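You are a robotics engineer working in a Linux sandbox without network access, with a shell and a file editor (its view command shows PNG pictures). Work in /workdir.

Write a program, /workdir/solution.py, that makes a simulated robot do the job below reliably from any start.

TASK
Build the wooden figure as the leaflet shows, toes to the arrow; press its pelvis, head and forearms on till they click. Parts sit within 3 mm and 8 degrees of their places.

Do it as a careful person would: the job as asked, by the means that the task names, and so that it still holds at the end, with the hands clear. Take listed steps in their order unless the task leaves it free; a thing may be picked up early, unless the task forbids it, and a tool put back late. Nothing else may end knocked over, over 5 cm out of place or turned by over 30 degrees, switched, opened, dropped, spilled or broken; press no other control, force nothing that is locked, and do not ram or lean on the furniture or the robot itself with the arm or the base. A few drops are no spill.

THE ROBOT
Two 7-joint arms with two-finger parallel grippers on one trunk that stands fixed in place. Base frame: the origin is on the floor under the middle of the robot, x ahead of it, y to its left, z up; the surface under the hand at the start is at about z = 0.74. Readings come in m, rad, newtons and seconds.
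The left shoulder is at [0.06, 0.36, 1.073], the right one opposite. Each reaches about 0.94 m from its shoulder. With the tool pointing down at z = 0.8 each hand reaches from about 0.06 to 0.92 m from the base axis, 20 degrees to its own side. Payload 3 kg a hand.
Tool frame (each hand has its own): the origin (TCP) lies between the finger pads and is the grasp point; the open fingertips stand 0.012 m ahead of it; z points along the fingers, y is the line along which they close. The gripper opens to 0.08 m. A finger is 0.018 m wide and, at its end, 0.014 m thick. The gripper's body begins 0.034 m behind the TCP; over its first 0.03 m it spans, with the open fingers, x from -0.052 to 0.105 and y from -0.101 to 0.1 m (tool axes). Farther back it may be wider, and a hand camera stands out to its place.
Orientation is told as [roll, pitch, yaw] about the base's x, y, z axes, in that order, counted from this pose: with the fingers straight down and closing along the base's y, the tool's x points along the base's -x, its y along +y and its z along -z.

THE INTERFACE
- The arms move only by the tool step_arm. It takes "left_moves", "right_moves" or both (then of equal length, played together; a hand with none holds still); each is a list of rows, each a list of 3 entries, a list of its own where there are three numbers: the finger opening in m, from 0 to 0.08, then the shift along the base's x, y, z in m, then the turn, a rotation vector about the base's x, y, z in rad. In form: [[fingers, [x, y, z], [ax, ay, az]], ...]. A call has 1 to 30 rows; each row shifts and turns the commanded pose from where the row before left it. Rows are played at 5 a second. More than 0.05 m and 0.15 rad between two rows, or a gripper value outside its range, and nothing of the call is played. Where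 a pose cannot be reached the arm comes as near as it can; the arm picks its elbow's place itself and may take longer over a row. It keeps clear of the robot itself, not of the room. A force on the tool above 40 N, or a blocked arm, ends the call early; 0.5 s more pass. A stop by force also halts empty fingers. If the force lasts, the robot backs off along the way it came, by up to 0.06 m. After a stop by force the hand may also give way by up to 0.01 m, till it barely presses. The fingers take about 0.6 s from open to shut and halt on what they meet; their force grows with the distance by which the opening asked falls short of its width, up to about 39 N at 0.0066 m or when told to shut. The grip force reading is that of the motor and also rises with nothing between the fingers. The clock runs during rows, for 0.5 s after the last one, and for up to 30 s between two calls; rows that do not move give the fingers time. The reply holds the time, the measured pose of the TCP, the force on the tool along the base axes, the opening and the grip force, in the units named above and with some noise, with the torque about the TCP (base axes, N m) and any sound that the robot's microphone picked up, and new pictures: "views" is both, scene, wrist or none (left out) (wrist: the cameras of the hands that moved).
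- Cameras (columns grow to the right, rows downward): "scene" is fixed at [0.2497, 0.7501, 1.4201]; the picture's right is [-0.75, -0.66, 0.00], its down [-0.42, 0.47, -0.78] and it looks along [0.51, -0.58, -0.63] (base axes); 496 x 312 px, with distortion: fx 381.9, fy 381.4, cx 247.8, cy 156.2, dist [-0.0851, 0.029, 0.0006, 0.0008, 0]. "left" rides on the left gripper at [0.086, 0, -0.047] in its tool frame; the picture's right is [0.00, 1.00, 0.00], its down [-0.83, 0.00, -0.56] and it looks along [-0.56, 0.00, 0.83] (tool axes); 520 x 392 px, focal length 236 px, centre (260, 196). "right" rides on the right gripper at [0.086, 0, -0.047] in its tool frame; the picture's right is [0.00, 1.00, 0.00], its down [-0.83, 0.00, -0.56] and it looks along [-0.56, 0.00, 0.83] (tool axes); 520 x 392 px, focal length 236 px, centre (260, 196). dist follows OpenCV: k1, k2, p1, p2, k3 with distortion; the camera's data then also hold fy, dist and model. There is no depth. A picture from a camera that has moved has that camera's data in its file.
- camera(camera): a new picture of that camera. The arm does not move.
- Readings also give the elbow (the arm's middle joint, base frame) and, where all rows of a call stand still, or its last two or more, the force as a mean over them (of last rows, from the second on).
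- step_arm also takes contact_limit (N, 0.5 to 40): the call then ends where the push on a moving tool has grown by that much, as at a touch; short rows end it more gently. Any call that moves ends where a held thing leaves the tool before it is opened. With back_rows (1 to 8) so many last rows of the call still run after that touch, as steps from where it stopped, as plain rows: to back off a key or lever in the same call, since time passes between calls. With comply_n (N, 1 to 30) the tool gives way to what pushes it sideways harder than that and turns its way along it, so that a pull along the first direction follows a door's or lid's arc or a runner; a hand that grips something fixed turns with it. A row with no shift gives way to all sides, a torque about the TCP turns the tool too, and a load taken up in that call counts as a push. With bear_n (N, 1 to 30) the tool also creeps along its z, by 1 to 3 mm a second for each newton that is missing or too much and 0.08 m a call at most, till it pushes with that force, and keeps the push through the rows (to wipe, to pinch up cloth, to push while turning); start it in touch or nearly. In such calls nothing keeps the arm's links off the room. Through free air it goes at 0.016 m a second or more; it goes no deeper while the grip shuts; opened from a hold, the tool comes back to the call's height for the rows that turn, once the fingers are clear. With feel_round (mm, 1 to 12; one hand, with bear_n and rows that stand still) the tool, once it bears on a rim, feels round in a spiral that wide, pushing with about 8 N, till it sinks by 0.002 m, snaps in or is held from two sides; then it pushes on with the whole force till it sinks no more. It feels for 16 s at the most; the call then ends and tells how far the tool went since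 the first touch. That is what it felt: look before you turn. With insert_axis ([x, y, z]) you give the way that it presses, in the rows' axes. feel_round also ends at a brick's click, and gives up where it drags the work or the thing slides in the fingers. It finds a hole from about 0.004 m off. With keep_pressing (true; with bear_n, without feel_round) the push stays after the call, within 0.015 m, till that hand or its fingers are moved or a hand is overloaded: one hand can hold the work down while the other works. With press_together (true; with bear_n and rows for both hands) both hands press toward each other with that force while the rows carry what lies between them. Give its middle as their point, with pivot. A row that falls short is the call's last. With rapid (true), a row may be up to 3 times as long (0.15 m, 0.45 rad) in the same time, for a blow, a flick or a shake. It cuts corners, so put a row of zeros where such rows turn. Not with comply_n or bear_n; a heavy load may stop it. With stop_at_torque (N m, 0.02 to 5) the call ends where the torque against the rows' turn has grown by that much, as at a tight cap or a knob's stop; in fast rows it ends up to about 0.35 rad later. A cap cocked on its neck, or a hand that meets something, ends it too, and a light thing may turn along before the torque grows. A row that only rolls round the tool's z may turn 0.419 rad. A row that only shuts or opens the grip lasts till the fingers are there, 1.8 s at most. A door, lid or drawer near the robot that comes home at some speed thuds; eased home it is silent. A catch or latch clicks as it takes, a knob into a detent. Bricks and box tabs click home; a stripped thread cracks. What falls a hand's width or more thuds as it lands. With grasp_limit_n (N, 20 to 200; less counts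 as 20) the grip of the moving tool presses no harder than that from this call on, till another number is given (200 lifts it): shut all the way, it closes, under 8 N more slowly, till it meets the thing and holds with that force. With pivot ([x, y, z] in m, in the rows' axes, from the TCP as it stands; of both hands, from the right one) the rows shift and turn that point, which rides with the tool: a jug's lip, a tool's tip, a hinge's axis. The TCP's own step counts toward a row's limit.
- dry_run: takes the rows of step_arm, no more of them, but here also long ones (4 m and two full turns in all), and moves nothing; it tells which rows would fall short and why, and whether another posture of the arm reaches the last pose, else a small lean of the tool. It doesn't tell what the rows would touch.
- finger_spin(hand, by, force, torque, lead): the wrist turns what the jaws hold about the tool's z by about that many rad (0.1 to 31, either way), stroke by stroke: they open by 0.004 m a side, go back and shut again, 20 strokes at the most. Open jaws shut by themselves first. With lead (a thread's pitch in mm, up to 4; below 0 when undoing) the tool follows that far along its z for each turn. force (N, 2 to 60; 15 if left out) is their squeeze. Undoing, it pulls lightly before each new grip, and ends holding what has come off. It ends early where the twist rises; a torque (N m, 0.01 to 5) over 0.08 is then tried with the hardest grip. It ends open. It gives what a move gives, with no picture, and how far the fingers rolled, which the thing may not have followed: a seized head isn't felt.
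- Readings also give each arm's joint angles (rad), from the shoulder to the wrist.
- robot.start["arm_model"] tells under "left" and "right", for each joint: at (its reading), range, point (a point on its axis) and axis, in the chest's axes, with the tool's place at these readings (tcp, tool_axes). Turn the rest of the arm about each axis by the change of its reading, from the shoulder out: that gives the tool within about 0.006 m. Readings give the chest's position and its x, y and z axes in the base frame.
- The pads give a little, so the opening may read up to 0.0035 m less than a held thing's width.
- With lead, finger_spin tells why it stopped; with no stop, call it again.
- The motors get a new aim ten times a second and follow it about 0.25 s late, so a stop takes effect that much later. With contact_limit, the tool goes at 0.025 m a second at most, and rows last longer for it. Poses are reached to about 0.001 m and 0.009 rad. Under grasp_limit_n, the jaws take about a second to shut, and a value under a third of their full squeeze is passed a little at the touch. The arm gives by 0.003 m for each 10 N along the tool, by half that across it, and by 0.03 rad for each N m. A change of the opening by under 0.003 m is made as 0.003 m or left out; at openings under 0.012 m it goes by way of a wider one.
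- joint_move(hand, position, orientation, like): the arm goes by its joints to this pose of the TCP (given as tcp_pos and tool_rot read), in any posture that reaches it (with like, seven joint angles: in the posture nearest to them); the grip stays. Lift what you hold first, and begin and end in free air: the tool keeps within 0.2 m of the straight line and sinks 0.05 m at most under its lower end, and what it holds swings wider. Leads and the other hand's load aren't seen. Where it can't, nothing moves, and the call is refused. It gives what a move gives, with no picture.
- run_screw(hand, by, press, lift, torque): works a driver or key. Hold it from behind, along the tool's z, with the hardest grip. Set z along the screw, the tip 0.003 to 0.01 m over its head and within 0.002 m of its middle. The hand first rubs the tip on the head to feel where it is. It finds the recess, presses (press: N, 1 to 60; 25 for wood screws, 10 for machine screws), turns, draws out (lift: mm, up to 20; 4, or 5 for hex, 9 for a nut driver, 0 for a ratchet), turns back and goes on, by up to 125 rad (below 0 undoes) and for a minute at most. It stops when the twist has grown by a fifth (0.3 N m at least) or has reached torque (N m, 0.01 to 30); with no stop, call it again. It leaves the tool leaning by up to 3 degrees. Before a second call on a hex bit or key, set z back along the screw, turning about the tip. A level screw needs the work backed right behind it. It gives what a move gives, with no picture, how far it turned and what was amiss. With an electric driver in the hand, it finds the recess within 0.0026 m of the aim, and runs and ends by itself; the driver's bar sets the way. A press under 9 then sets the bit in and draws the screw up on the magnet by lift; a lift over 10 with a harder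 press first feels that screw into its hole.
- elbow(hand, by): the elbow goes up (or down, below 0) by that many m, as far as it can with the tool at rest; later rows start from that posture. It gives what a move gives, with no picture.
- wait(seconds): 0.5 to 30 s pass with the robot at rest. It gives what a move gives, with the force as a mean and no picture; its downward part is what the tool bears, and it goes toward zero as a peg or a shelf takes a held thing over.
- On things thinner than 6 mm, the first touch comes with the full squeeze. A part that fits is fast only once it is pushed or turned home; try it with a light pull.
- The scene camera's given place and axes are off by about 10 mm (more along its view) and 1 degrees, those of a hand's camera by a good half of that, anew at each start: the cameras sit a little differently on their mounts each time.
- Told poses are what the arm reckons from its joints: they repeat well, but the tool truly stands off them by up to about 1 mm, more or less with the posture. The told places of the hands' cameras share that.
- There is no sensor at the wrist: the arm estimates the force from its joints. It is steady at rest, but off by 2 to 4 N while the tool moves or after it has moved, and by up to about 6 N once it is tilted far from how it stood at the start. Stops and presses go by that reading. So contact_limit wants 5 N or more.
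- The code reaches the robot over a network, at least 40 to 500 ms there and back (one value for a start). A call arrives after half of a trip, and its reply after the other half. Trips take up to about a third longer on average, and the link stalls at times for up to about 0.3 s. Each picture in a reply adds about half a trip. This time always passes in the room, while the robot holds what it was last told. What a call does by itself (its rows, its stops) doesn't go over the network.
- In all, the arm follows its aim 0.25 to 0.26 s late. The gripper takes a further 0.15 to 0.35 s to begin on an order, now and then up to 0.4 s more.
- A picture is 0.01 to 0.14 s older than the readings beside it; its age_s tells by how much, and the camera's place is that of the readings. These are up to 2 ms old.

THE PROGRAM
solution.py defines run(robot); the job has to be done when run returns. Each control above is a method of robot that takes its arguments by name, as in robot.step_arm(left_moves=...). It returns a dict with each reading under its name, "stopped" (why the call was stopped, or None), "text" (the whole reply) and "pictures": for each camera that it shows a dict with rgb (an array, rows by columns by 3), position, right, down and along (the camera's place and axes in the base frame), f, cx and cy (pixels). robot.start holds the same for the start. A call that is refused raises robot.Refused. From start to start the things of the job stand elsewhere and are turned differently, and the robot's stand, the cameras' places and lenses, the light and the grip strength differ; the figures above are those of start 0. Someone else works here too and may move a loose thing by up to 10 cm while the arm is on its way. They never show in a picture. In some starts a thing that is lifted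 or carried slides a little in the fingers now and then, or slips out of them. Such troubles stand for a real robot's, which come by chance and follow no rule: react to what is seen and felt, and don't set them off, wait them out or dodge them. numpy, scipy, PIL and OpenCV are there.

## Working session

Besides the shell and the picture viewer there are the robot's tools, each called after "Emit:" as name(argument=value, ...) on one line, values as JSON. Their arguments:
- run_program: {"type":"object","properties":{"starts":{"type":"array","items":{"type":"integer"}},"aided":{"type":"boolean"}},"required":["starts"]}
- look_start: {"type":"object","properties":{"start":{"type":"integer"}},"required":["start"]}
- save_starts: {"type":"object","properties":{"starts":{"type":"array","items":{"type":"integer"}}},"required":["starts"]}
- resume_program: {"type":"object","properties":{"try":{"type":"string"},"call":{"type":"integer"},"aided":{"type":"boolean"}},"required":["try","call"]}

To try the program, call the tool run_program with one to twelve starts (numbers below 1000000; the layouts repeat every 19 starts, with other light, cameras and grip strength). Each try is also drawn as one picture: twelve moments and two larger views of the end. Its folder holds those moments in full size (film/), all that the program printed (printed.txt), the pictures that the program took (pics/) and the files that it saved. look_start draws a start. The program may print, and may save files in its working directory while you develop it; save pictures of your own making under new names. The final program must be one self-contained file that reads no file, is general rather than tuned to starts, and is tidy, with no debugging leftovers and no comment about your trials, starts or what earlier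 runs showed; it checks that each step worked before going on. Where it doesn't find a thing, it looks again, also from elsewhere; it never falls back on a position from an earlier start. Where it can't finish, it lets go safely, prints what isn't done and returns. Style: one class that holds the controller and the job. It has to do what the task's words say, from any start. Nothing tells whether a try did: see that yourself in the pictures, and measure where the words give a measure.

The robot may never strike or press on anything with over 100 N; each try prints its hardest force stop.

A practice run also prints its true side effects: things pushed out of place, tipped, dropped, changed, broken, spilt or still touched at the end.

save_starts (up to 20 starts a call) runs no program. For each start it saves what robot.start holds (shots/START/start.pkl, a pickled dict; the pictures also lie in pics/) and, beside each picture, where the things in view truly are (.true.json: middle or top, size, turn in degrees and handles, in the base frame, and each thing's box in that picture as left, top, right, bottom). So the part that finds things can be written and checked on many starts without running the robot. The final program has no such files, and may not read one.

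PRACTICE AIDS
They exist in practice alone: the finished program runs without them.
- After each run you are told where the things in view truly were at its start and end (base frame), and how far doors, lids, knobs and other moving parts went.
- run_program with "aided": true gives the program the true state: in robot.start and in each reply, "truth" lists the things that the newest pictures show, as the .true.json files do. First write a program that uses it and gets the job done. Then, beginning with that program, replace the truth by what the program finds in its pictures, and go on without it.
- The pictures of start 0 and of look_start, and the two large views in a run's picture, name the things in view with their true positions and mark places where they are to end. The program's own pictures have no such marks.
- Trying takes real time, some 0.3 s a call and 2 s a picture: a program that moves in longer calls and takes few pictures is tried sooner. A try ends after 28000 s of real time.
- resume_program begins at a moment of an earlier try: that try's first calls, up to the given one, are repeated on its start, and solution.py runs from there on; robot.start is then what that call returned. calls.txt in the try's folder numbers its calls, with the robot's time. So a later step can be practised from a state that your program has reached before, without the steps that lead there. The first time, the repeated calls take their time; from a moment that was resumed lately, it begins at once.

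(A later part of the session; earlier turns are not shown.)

View /workdir/runs/002_start0/film.png

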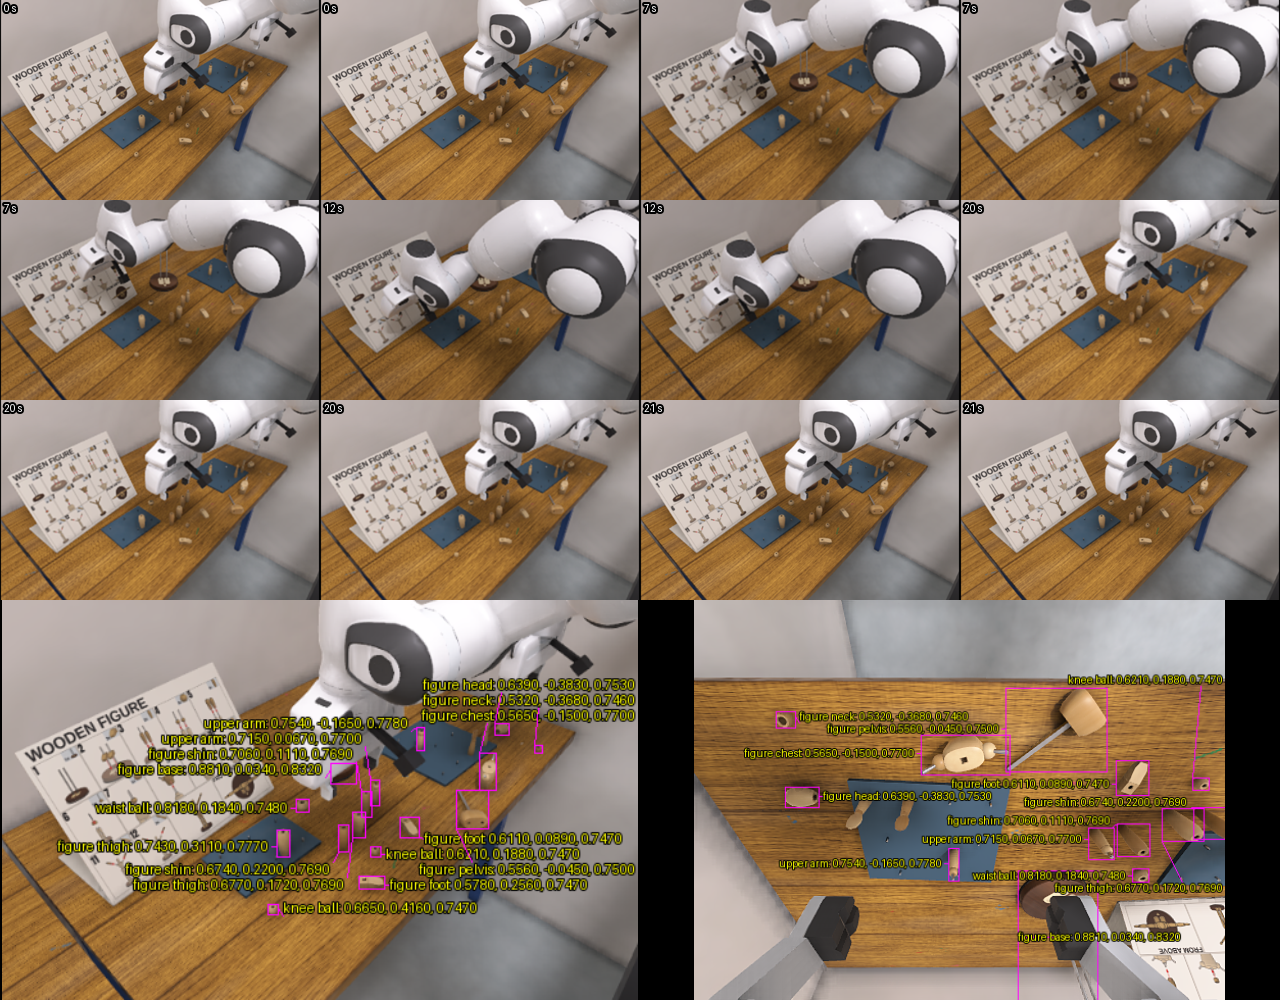

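```bash
cd /workdir; python3 -c "
import cv2, numpy as np
f=lambda n: cv2.resize(cv2.imread(f'runs/002_start0/pics/{n:03d}_left.png')[::-1,::-1],None,fx=2,fy=2,interpolation=cv2.INTER_CUBIC)
cv2.imwrite('v/a.png',np.vstack([np.hstack([f(2),f(5)]),np.hstack([f(6),f(9)])]))
"
```

```text
(no output)
```

View /workdir/v/a.png

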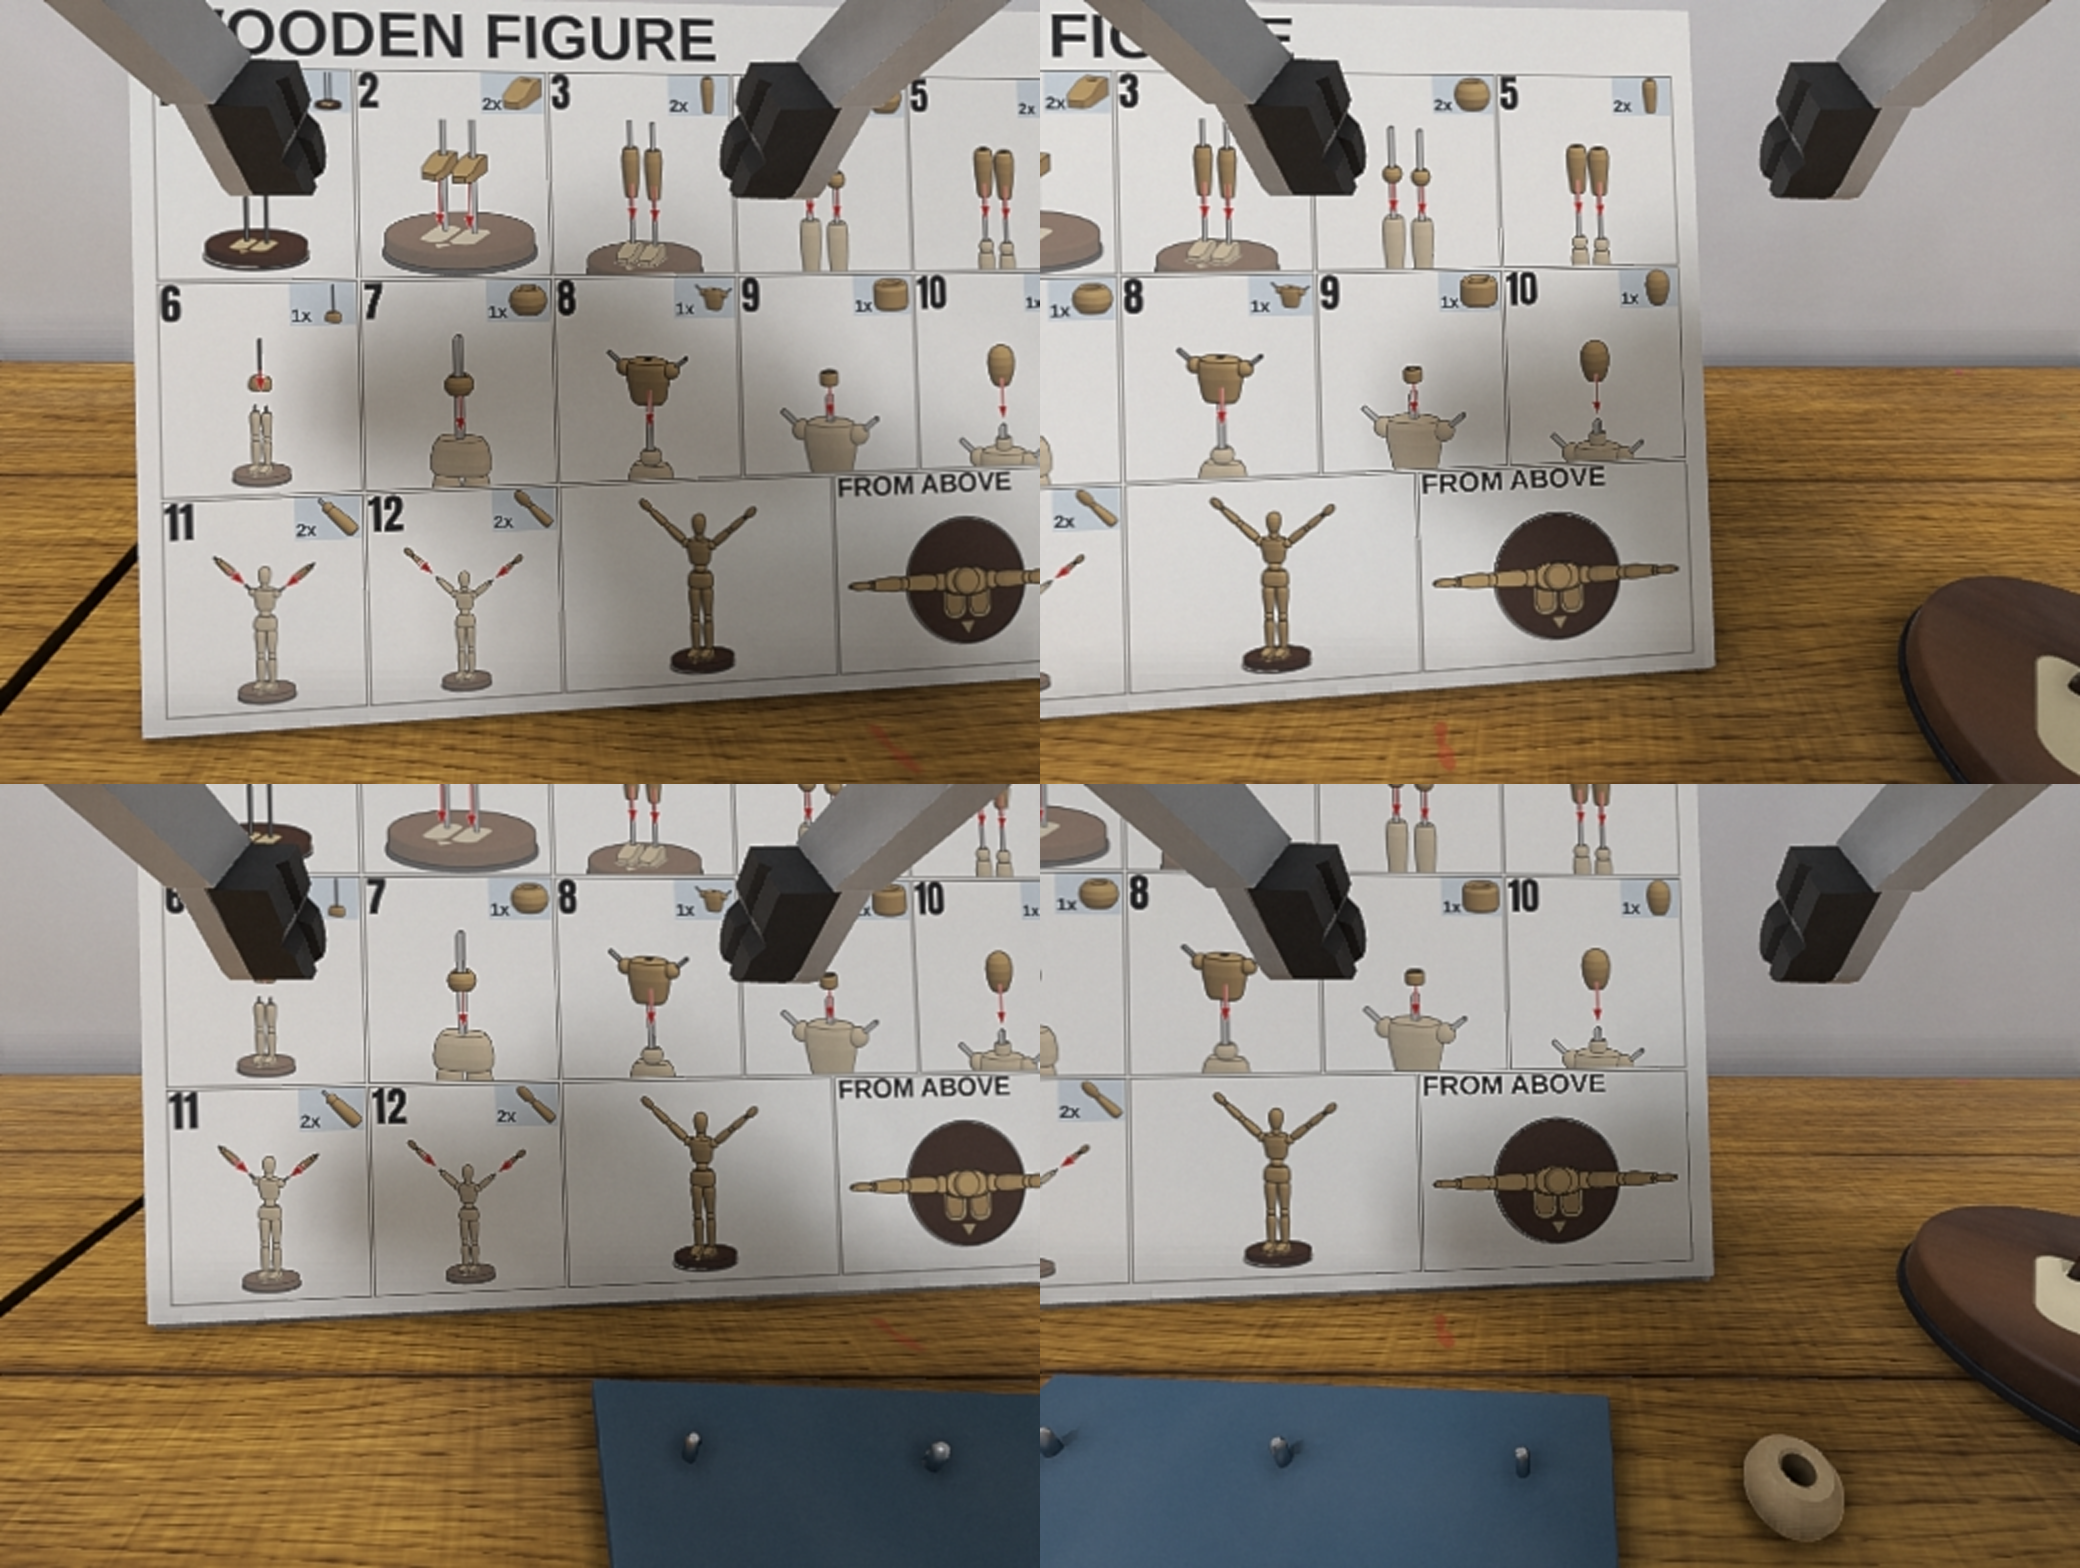

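```bash
cd /workdir; ls -l --time-style=full-iso runs/002_start0/pics/*.png runs/002_start0/*.* | awk '{print $7,$9}'; free -g; pip list 2>/dev/null | head -40
mkdir -p dev; cat > dev/x.py <<'E'
import numpy as np, os, sys, time, pickle
from scipy.spatial.transform import Rotation as Rot
T0=np.diag([-1.,1,-1])
def rpy(r,p,y): return Rot.from_euler('xyz',[r,p,y]).as_matrix()@T0
def Rz(a): return Rot.from_rotvec([0,0,a]).as_matrix()
class C:
    def __init__(s,robot):
        s.r=robot; s.last=robot.start; s.log=[]; s.w={'left':0.08,'right':0.08}
        s.keep(robot.start)
    def keep(s,r):
        s.last=r
        if r.get('pictures'):
            s.log.append(r); pickle.dump(s.log,open('log.pkl','wb'))
    def pose(s,h): return np.array(s.last[h+'_tcp_pos']), rpy(*s.last[h+'_tool_rot'])
    def go(s,h,p,R=None,w=None,views='wrist',v=0.03,still=2,**k):
        p0,R0=s.pose(h)
        if R is None: R=R0
        if w is None: w=s.w[h]
        s.w[h]=w
        d=np.array(p)-p0; rv=Rot.from_matrix(R@R0.T).as_rotvec()
        n=int(max(np.linalg.norm(d)/v,np.linalg.norm(rv)/0.12))+1
        rows=[[w,list(d/n),list(rv/n)]]*n+[[w,[0,0,0],[0,0,0]]]*still
        while len(rows)>30:
            s.keep(s.r.step_arm(**{h+'_moves':rows[:25]},**k)); rows=rows[25:]
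        s.keep(s.r.step_arm(**{h+'_moves':rows},views=views,**k))
        p1,R1=s.pose(h); L=s.last
        print(len(s.log)-1,h,np.round(p1,4),np.round(1000*(p1-p),1),np.round(Rot.from_matrix(R1@R.T).as_rotvec(),3),L['stopped'],L['time'],'F',L[h+'_contact_force'],'w',L[h+'_grip_width'],L[h+'_grasp_force'],[(k,v) for k,v in L.items() if 'sound' in k or 'hear' in k])
        return s.last
    def cam(s,c): s.keep(s.r.camera(camera=c)); print(len(s.log)-1,'cam',c)
E
cat > solution.py <<'E'
import sys; sys.path.insert(0,'/workdir/dev')
from x import *
def run(robot):
    c=C(robot)
    for h,y,sg in [('left',0.3,1),('right',-0.25,-1)]:
        c.go(h,[0.62,y,0.92],rpy(0,0,0))
        c.go(h,[0.62,y,0.92],rpy(0,0.5,0))
        c.go(h,[0.62,y,0.92],rpy(0,0.3,0.9))
        c.go(h,[0.62,y,0.92],rpy(0,0.3,-0.9))
        c.go(h,[0.62,y,0.92],rpy(0.45,0.3,0))
        c.go(h,[0.62,y,0.92],rpy(-0.45,0.3,0))
        c.go(h,[0.62,y,1.02],rpy(0,0.3,0))
        c.go(h,[0.55,y,0.88],rpy(0,-0.25,0))
        c.go(h,[0.55,y,1.0],rpy(0,0,0),views='none')
    h='right'
    c.go('left',[0.45,0.45,1.0],rpy(0,0,0),views='none')
    # close-ups
    for p,R in [([0.54,-0.15,0.85],rpy(0,0,0)),([0.52,-0.15,0.83],rpy(0,-0.6,0.1)),([0.55,-0.05,0.85],rpy(0,0,0)),([0.54,-0.06,0.80],rpy(0,0,0.6)),([0.55,-0.06,0.86],rpy(0,0,-0.8)),([0.55,-0.04,0.80],rpy(0,-0.2,-0.8)),
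                ([0.55,-0.3,0.88],rpy(0,0,0)),([0.54,-0.37,0.80],rpy(0,0.2,0)),([0.62,-0.38,0.83],rpy(0,0,0)),([0.63,-0.38,0.87],rpy(0,0,-1.2)),([0.64,-0.27,0.86],rpy(0,-0.4,0)),([0.62,-0.27,0.85],rpy(0,-0.4,0.8)),([0.75,-0.165,0.85],rpy(0,-0.3,0))]:
        c.go(h,p,R)
    c.go(h,[0.5,-0.4,1.0],rpy(0,0,0),views='none')
    h='left'
    for p,R in [([0.56,0.25,0.86],rpy(0,0,0)),([0.56,0.256,0.79],rpy(0,0,-0.6)),([0.58,0.22,0.86],rpy(0,0,0)),([0.65,0.20,0.85],rpy(0,-0.5,0)),([0.69,0.09,0.85],rpy(0,-0.5,-0.3)),([0.71,0.1,0.86],rpy(0,0.1,-0.3)),([0.75,0.1,0.98],rpy(0,-0.3,-0.3)),([0.87,0.04,0.97],rpy(0,-0.3,-0.3)),([0.865,0.04,0.945],rpy(0,-0.4,-0.3))]:
        c.go(h,p,R)
    c.go(h,[0.55,0.2,1.05],rpy(0,0,0),views='none')
    # see the other hand
    c.go('right',[0.55,-0.05,1.05],rpy(0,0,0),views='none')
    c.go('left',[0.55,0.16,1.12],Rz(-1.57)@rpy(0,-0.9,0))
    c.go('right',[0.55,-0.12,1.05],rpy(0,0,1.57),views='none'); c.cam('left')
    c.go('right',[0.55,-0.12,1.05],rpy(0,0,1.57),w=0.02,views='scene'); c.cam('left')
E
```

```text
00:00:00.000000000 runs/002_start0/calls.txt
00:00:00.000000000 runs/002_start0/film.png
00:00:00.000000000 runs/002_start0/pics/000_left.png
00:00:00.000000000 runs/002_start0/pics/000_right.png
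00:00:00.000000000 runs/002_start0/pics/000_scene.png
00:00:00.000000000 runs/002_start0/pics/001_left.png
00:00:00.000000000 runs/002_start0/pics/002_left.png
00:00:00.000000000 runs/002_start0/pics/003_left.png
00:00:00.000000000 runs/002_start0/pics/005_left.png
00:00:00.000000000 runs/002_start0/pics/006_left.png
00:00:00.000000000 runs/002_start0/pics/008_left.png
00:00:00.000000000 runs/002_start0/pics/009_left.png
00:00:00.000000000 runs/002_start0/pics/010_left.png
23:06:53.085890486 runs/002_start0/printed.txt
23:06:47.041926177 runs/002_start0/solution.py
               total        used        free      shared  buff/cache   available
Mem:               3           0           3           0           0           3
Swap:              0           0           0
```

Emit:
run_program(starts=[0])

```text
start 0: the program crashed; ended at 134 s after 47 calls; force stops 0; side effects: none; picture: runs/003_start0/film.png
truly, at the start (base frame, m): figure base middle [0.881, 0.034, 0.832], turned -132.0 degrees; figure foot middle [0.578, 0.256, 0.747], turned -45.0 degrees; figure shin middle [0.674, 0.22, 0.769], turned -12.0 degrees; knee ball middle [0.665, 0.416, 0.747], turned -174.0 degrees; figure thigh middle [0.743, 0.311, 0.777], turned -125.0 degrees; figure foot middle [0.611, 0.089, 0.747], turned -109.0 degrees; figure shin middle [0.706, 0.111, 0.769], turned 148.0 degrees; knee ball middle [0.621, 0.188, 0.747], turned 153.0 degrees; figure thigh middle [0.677, 0.172, 0.769], turned 14.0 degrees; waist ball middle [0.818, 0.184, 0.748], turned -92.0 degrees; figure chest middle [0.565, -0.15, 0.77], turned 105.0 degrees; figure neck middle [0.532, -0.368, 0.746], turned 135.0 degrees; upper arm middle [0.715, 0.067, 0.77], turned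 77.0 degrees; upper arm middle [0.754, -0.165, 0.778], turned 93.0 degrees; figure pelvis middle [0.556, -0.045, 0.75], turned 45.0 degrees; figure head middle [0.639, -0.383, 0.753], turned -5.0 degrees
truly, at the end (base frame, m): figure base middle [0.952, 0.067, 0.832], turned -130.0 degrees; figure foot middle [0.578, 0.256, 0.747], turned -45.0 degrees; figure shin middle [0.674, 0.22, 0.769], turned -12.0 degrees; knee ball middle [0.665, 0.416, 0.747], turned -174.0 degrees; figure thigh middle [0.743, 0.311, 0.777], turned -125.0 degrees; figure foot middle [0.611, 0.089, 0.747], turned -109.0 degrees; figure shin middle [0.706, 0.111, 0.769], turned 148.0 degrees; knee ball middle [0.621, 0.188, 0.747], turned 153.0 degrees; figure thigh middle [0.677, 0.172, 0.769], turned 14.0 degrees; waist ball middle [0.818, 0.184, 0.748], turned -92.0 degrees; figure chest middle [0.564, -0.15, 0.77], turned 110.0 degrees; figure neck middle [0.532, -0.368, 0.746], turned 135.0 degrees; upper arm middle [0.715, 0.067, 0.77], turned 77.0 degrees; upper arm middle [0.754, -0.165, 0.778], turned 93.0 degrees; figure pelvis middle [0.556, -0.045, 0.75], turned 45.0 degrees; figure head middle [0.639, -0.383, 0.753], turned -5.0 degrees
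.7497 -0.1644  0.8498] [-0.3  0.6 -0.2] [-0.002  0.001  0.006] None 91.3 F [2.1, 1.2, 1.2] w 0.0799 0.1 []
29 right [ 0.5002 -0.4     1.    ] [0.2 0.  0. ] [ 0.001 -0.004 -0.01 ] None 95.4 F [1.1, 0.9, 1.2] w 0.0799 0.0 []
30 left [0.5593 0.2503 0.8603] [-0.7  0.3  0.3] [-0.004 -0.001 -0.003] None 98.5 F [-0.8, 0.2, -0.4] w 0.0799 0.1 []
31 left [0.5598 0.2553 0.7896] [-0.2 -0.7 -0.4] [ 0.006 -0.    -0.   ] None 100.9 F [0.9, 2.1, -0.8] w 0.0799 0.2 []
32 left [0.5803 0.2208 0.8597] [ 0.3  0.8 -0.3] [ 0.002 -0.002  0.002] None 103.5 F [2.8, 2.3, -1.3] w 0.0799 0.1 []
33 left [0.6496 0.1996 0.8505] [-0.4 -0.4  0.5] [-0.002 -0.001 -0.006] None 106.0 F [2.4, -0.3, -0.5] w 0.0799 0.2 []
34 left [0.6897 0.0901 0.8496] [-0.3  0.1 -0.4] [ 0.001 -0.004  0.008] None 108.2 F [1.5, 1.4, -0.5] w 0.0799 0.1 []
35 left [0.7102 0.1001 0.8601] [0.2 0.1 0.1] [-0.     0.005 -0.005] None 110.9 F [1.0, 1.1, 0.1] w 0.0799 0.0 []
36 left [0.7502 0.1    0.9798] [ 0.2  0.  -0.2] [0.002 0.    0.004] None 113.4 F [1.8, -0.6, -2.5] w 0.0799 0.1 []
37 left [0.8615 0.0448 0.9698] [-8.5  4.8 -0.2] [-0.005  0.001  0.002] None 115.7 F [1.4, -0.7, 1.0] w 0.0799 0.1 []
38 left [0.8646 0.0401 0.9456] [-0.4  0.1  0.6] [ 0.004 -0.003 -0.005] None 117.5 F [2.7, -0.8, -0.9] w 0.0799 0.0 []
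38 left [0.5502 0.1998 1.0491] [ 0.2 -0.2 -0.9] [-0.005 -0.002  0.005] None 121.7 F [1.5, -1.2, -1.3] w 0.0799 0.1 []
38 right [ 0.5494 -0.0495  1.0507] [-0.6  0.5  0.7] [0.002 0.003 0.003] None 125.3 F [1.3, 0.1, 1.3] w 0.0799 0.1 []
39 left [0.5509 0.1592 1.1202] [ 0.9 -0.8  0.2] [-0.001 -0.006 -0.   ] None 129.6 F [4.9, 0.9, -3.2] w 0.0799 0.0 []
39 right [ 0.5498 -0.1197  1.0512] [-0.2  0.3  1.2] [ 0.002 -0.002 -0.003] None 133.8 F [2.3, 1.8, -0.1] w 0.0799 0.0 []
40 cam left
Traceback (most recent call last):
  File "solution.py", line 30, in run
    c.go('right',[0.55,-0.12,1.05],rpy(0,0,1.57),w=0.02,views='scene'); c.cam('left')
    ~~~~^^^^^^^^^^^^^^^^^^^^^^^^^^^^^^^^^^^^^^^^^^^^^^^^^^^^^^^^^^^^^^
  File "/workdir/dev/x.py", line 16, in go
    p0,R0=s.pose(h)
          ~~~~~~^^^
  File "/workdir/dev/x.py", line 14, in pose
    def pose(s,h): return np.array(s.last[h+'_tcp_pos']), rpy(*s.last[h+'_tool_rot'])
                                   ~~~~~~^^^^^^^^^^^^^^
KeyError: 'right_tcp_pos'
```

```bash
cd /workdir; ls -l --time-style=full-iso runs/003_start0/{printed.txt,solution.py} | awk '{print $7,$9}'; head -29 runs/003_start0/printed.txt | cut -c1-130
cat > dev/show.py <<'E'
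import sys,pickle,cv2,numpy as np
def sheet(ims,cols,out,sc=1):
    ims=[cv2.resize(i,None,fx=sc,fy=sc,interpolation=cv2.INTER_CUBIC) for i in ims]
    H=max(i.shape[0] for i in ims);W=max(i.shape[1] for i in ims)
    rows=(len(ims)+cols-1)//cols; S=np.zeros((rows*H,cols*W,3),np.uint8)
    for k,i in enumerate(ims): S[k//cols*H:k//cols*H+i.shape[0],k%cols*W:k%cols*W+i.shape[1]]=i
    cv2.imwrite(out,S)
if __name__=='__main__':
    L=pickle.load(open(sys.argv[1]+'/log.pkl','rb')); ims=[]
    for a in sys.argv[4:]:
        for c,p in L[int(a)]['pictures'].items():
            im=p['rgb'][:,:,::-1].copy(); cv2.putText(im,a,(3,15),0,0.5,(0,0,255),1); ims.append(im)
    sheet(ims,int(sys.argv[2]),'/workdir/v/a.png',float(sys.argv[3]))
E
python3 dev/show.py runs/003_start0 4 1 17 18 19 20 21 22 23 24 25 26 27 28; cp v/a.png v/b.png; python3 dev/show.py runs/003_start0 4 1 29 30 31 32 33 34 35 36 37 38 39 40
```

```text
23:10:07.298492792 runs/003_start0/printed.txt
23:09:25.570293997 runs/003_start0/solution.py
1 left [0.6194 0.3006 0.9204] [-0.6  0.6  0.4] [0. 0. 0.] None 1.7 F [1.2, 2.2, -1.6] w 0.0799 0.1 []
2 left [0.6202 0.3    0.9197] [ 0.2  0.  -0.3] [-0.002  0.002 -0.004] None 4.1 F [0.4, 1.7, 0.4] w 0.0799 0.1 []
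3 left [0.6206 0.3001 0.9196] [ 0.6  0.1 -0.4] [-0.003 -0.     0.003] None 7.2 F [0.9, -1.1, -1.7] w 0.0799 0.1 []
4 left [0.6206 0.2994 0.9198] [ 0.6 -0.6 -0.2] [-0.    -0.003  0.   ] None 11.9 F [-1.9, 0.5, -0.1] w 0.0799 0.0 []
5 left [0.6197 0.3002 0.9193] [-0.3  0.2 -0.7] [ 0.006 -0.002 -0.002] None 14.9 F [-1.2, 0.4, 1.5] w 0.0799 0.1 []
6 left [0.6197 0.3003 0.9204] [-0.3  0.3  0.4] [-0.007 -0.005  0.   ] None 18.0 F [1.2, -2.0, -2.4] w 0.0799 0.1 []
7 left [0.62   0.3002 1.0202] [0.  0.2 0.2] [0.005 0.004 0.008] None 20.2 F [0.7, 0.3, -0.9] w 0.0799 0.1 []
8 left [0.5498 0.3003 0.8798] [-0.2  0.3 -0.2] [ 0.004 -0.    -0.004] None 22.9 F [0.0, -0.4, -1.6] w 0.0799 0.1 []
8 left [0.549  0.3    0.9999] [-1.   0.  -0.1] [-0.004 -0.002 -0.003] None 25.3 F [0.2, 0.7, -1.6] w 0.0799 0.1 []
9 right [ 0.6199 -0.2498  0.9204] [-0.1  0.2  0.4] [0. 0. 0.] None 27.6 F [1.3, 0.8, 0.6] w 0.0799 0.0 []
10 right [ 0.6209 -0.2497  0.9199] [ 0.9  0.3 -0.1] [0.002 0.001 0.001] None 30.2 F [1.2, 0.6, -1.1] w 0.0799 0.1 []
11 right [ 0.6193 -0.2491  0.9195] [-0.7  0.9 -0.5] [-0.001 -0.003 -0.   ] None 33.2 F [-0.5, 0.1, 0.2] w 0.0799 0.1 []
12 right [ 0.6199 -0.251   0.92  ] [-0.1 -1.   0. ] [ 0.    -0.003 -0.003] None 37.7 F [0.7, -0.6, 0.0] w 0.0799 0.0 []
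13 right [ 0.6197 -0.2506  0.92  ] [-0.3 -0.6  0. ] [-0.007 -0.001  0.001] None 40.7 F [2.5, 0.1, 0.7] w 0.0799 0.0 []
14 right [ 0.6199 -0.2497  0.9201] [-0.1  0.3  0.1] [ 0.007  0.006 -0.007] None 43.8 F [-1.4, 0.6, 0.2] w 0.0799 0.1 []
15 right [ 0.6194 -0.2501  1.0204] [-0.6 -0.1  0.4] [-0.004 -0.007  0.003] None 46.0 F [-0.7, -0.7, -1.2] w 0.0799 0.0 []
16 right [ 0.5503 -0.2501  0.8798] [ 0.3 -0.1 -0.2] [0.004 0.006 0.001] None 48.7 F [1.4, 1.0, 0.9] w 0.0799 0.1 []
16 right [ 0.5492 -0.2498  0.9998] [-0.8  0.2 -0.2] [-0.005 -0.005 -0.   ] None 51.1 F [0.8, -0.2, -0.8] w 0.0799 0.0 []
16 left [0.45   0.4498 0.9993] [ 0.  -0.2 -0.7] [0.    0.    0.004] None 53.8 F [1.7, -0.9, -0.5] w 0.0799 0.1 []
17 right [ 0.54   -0.1501  0.8501] [ 0.  -0.1  0.1] [0.    0.003 0.   ] None 56.4 F [2.6, 0.7, 0.2] w 0.0799 0.0 []
18 right [ 0.5205 -0.1497  0.8294] [ 0.5  0.3 -0.6] [0.002 0.    0.005] None 59.0 F [3.8, 1.6, 3.1] w 0.0799 0.0 []
19 right [ 0.5496 -0.0499  0.8492] [-0.4  0.1 -0.8] [-0.003 -0.007 -0.003] None 61.8 F [1.4, -0.2, -0.7] w 0.0799 0.1 []
20 right [ 0.5401 -0.0602  0.8007] [ 0.1 -0.2  0.7] [-0.005  0.002 -0.003] None 64.4 F [1.2, -0.5, 1.2] w 0.0799 0.1 []
21 right [ 0.5494 -0.0602  0.8592] [-0.6 -0.2 -0.8] [ 0.007 -0.003  0.006] None 68.3 F [1.5, 1.0, -1.0] w 0.0799 0.0 []
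22 right [ 0.5506 -0.0402  0.8007] [ 0.6 -0.2  0.7] [-0.001  0.001 -0.006] None 70.4 F [1.4, 1.3, 1.9] w 0.0799 0.0 []
23 right [ 0.5494 -0.3006  0.879 ] [-0.6 -0.6 -1. ] [ 0.002 -0.004 -0.001] None 73.8 F [2.2, 0.5, 1.9] w 0.0799 0.0 []
24 right [ 0.5399 -0.37    0.8006] [-0.1  0.   0.6] [-0.002  0.004  0.005] None 76.1 F [-0.3, -0.3, -0.1] w 0.0799 0.0 []
25 right [ 0.6208 -0.3799  0.8298] [ 0.8  0.1 -0.2] [-0.002 -0.002 -0.   ] None 78.1 F [1.0, 0.4, 0.3] w 0.0799 0.0 []
26 right [ 0.6294 -0.3797  0.8705] [-0.6  0.3  0.5] [-0.001 -0.006 -0.003] None 81.8 F [2.5, 0.9, 1.0] w 0.0799 0.1 []
```

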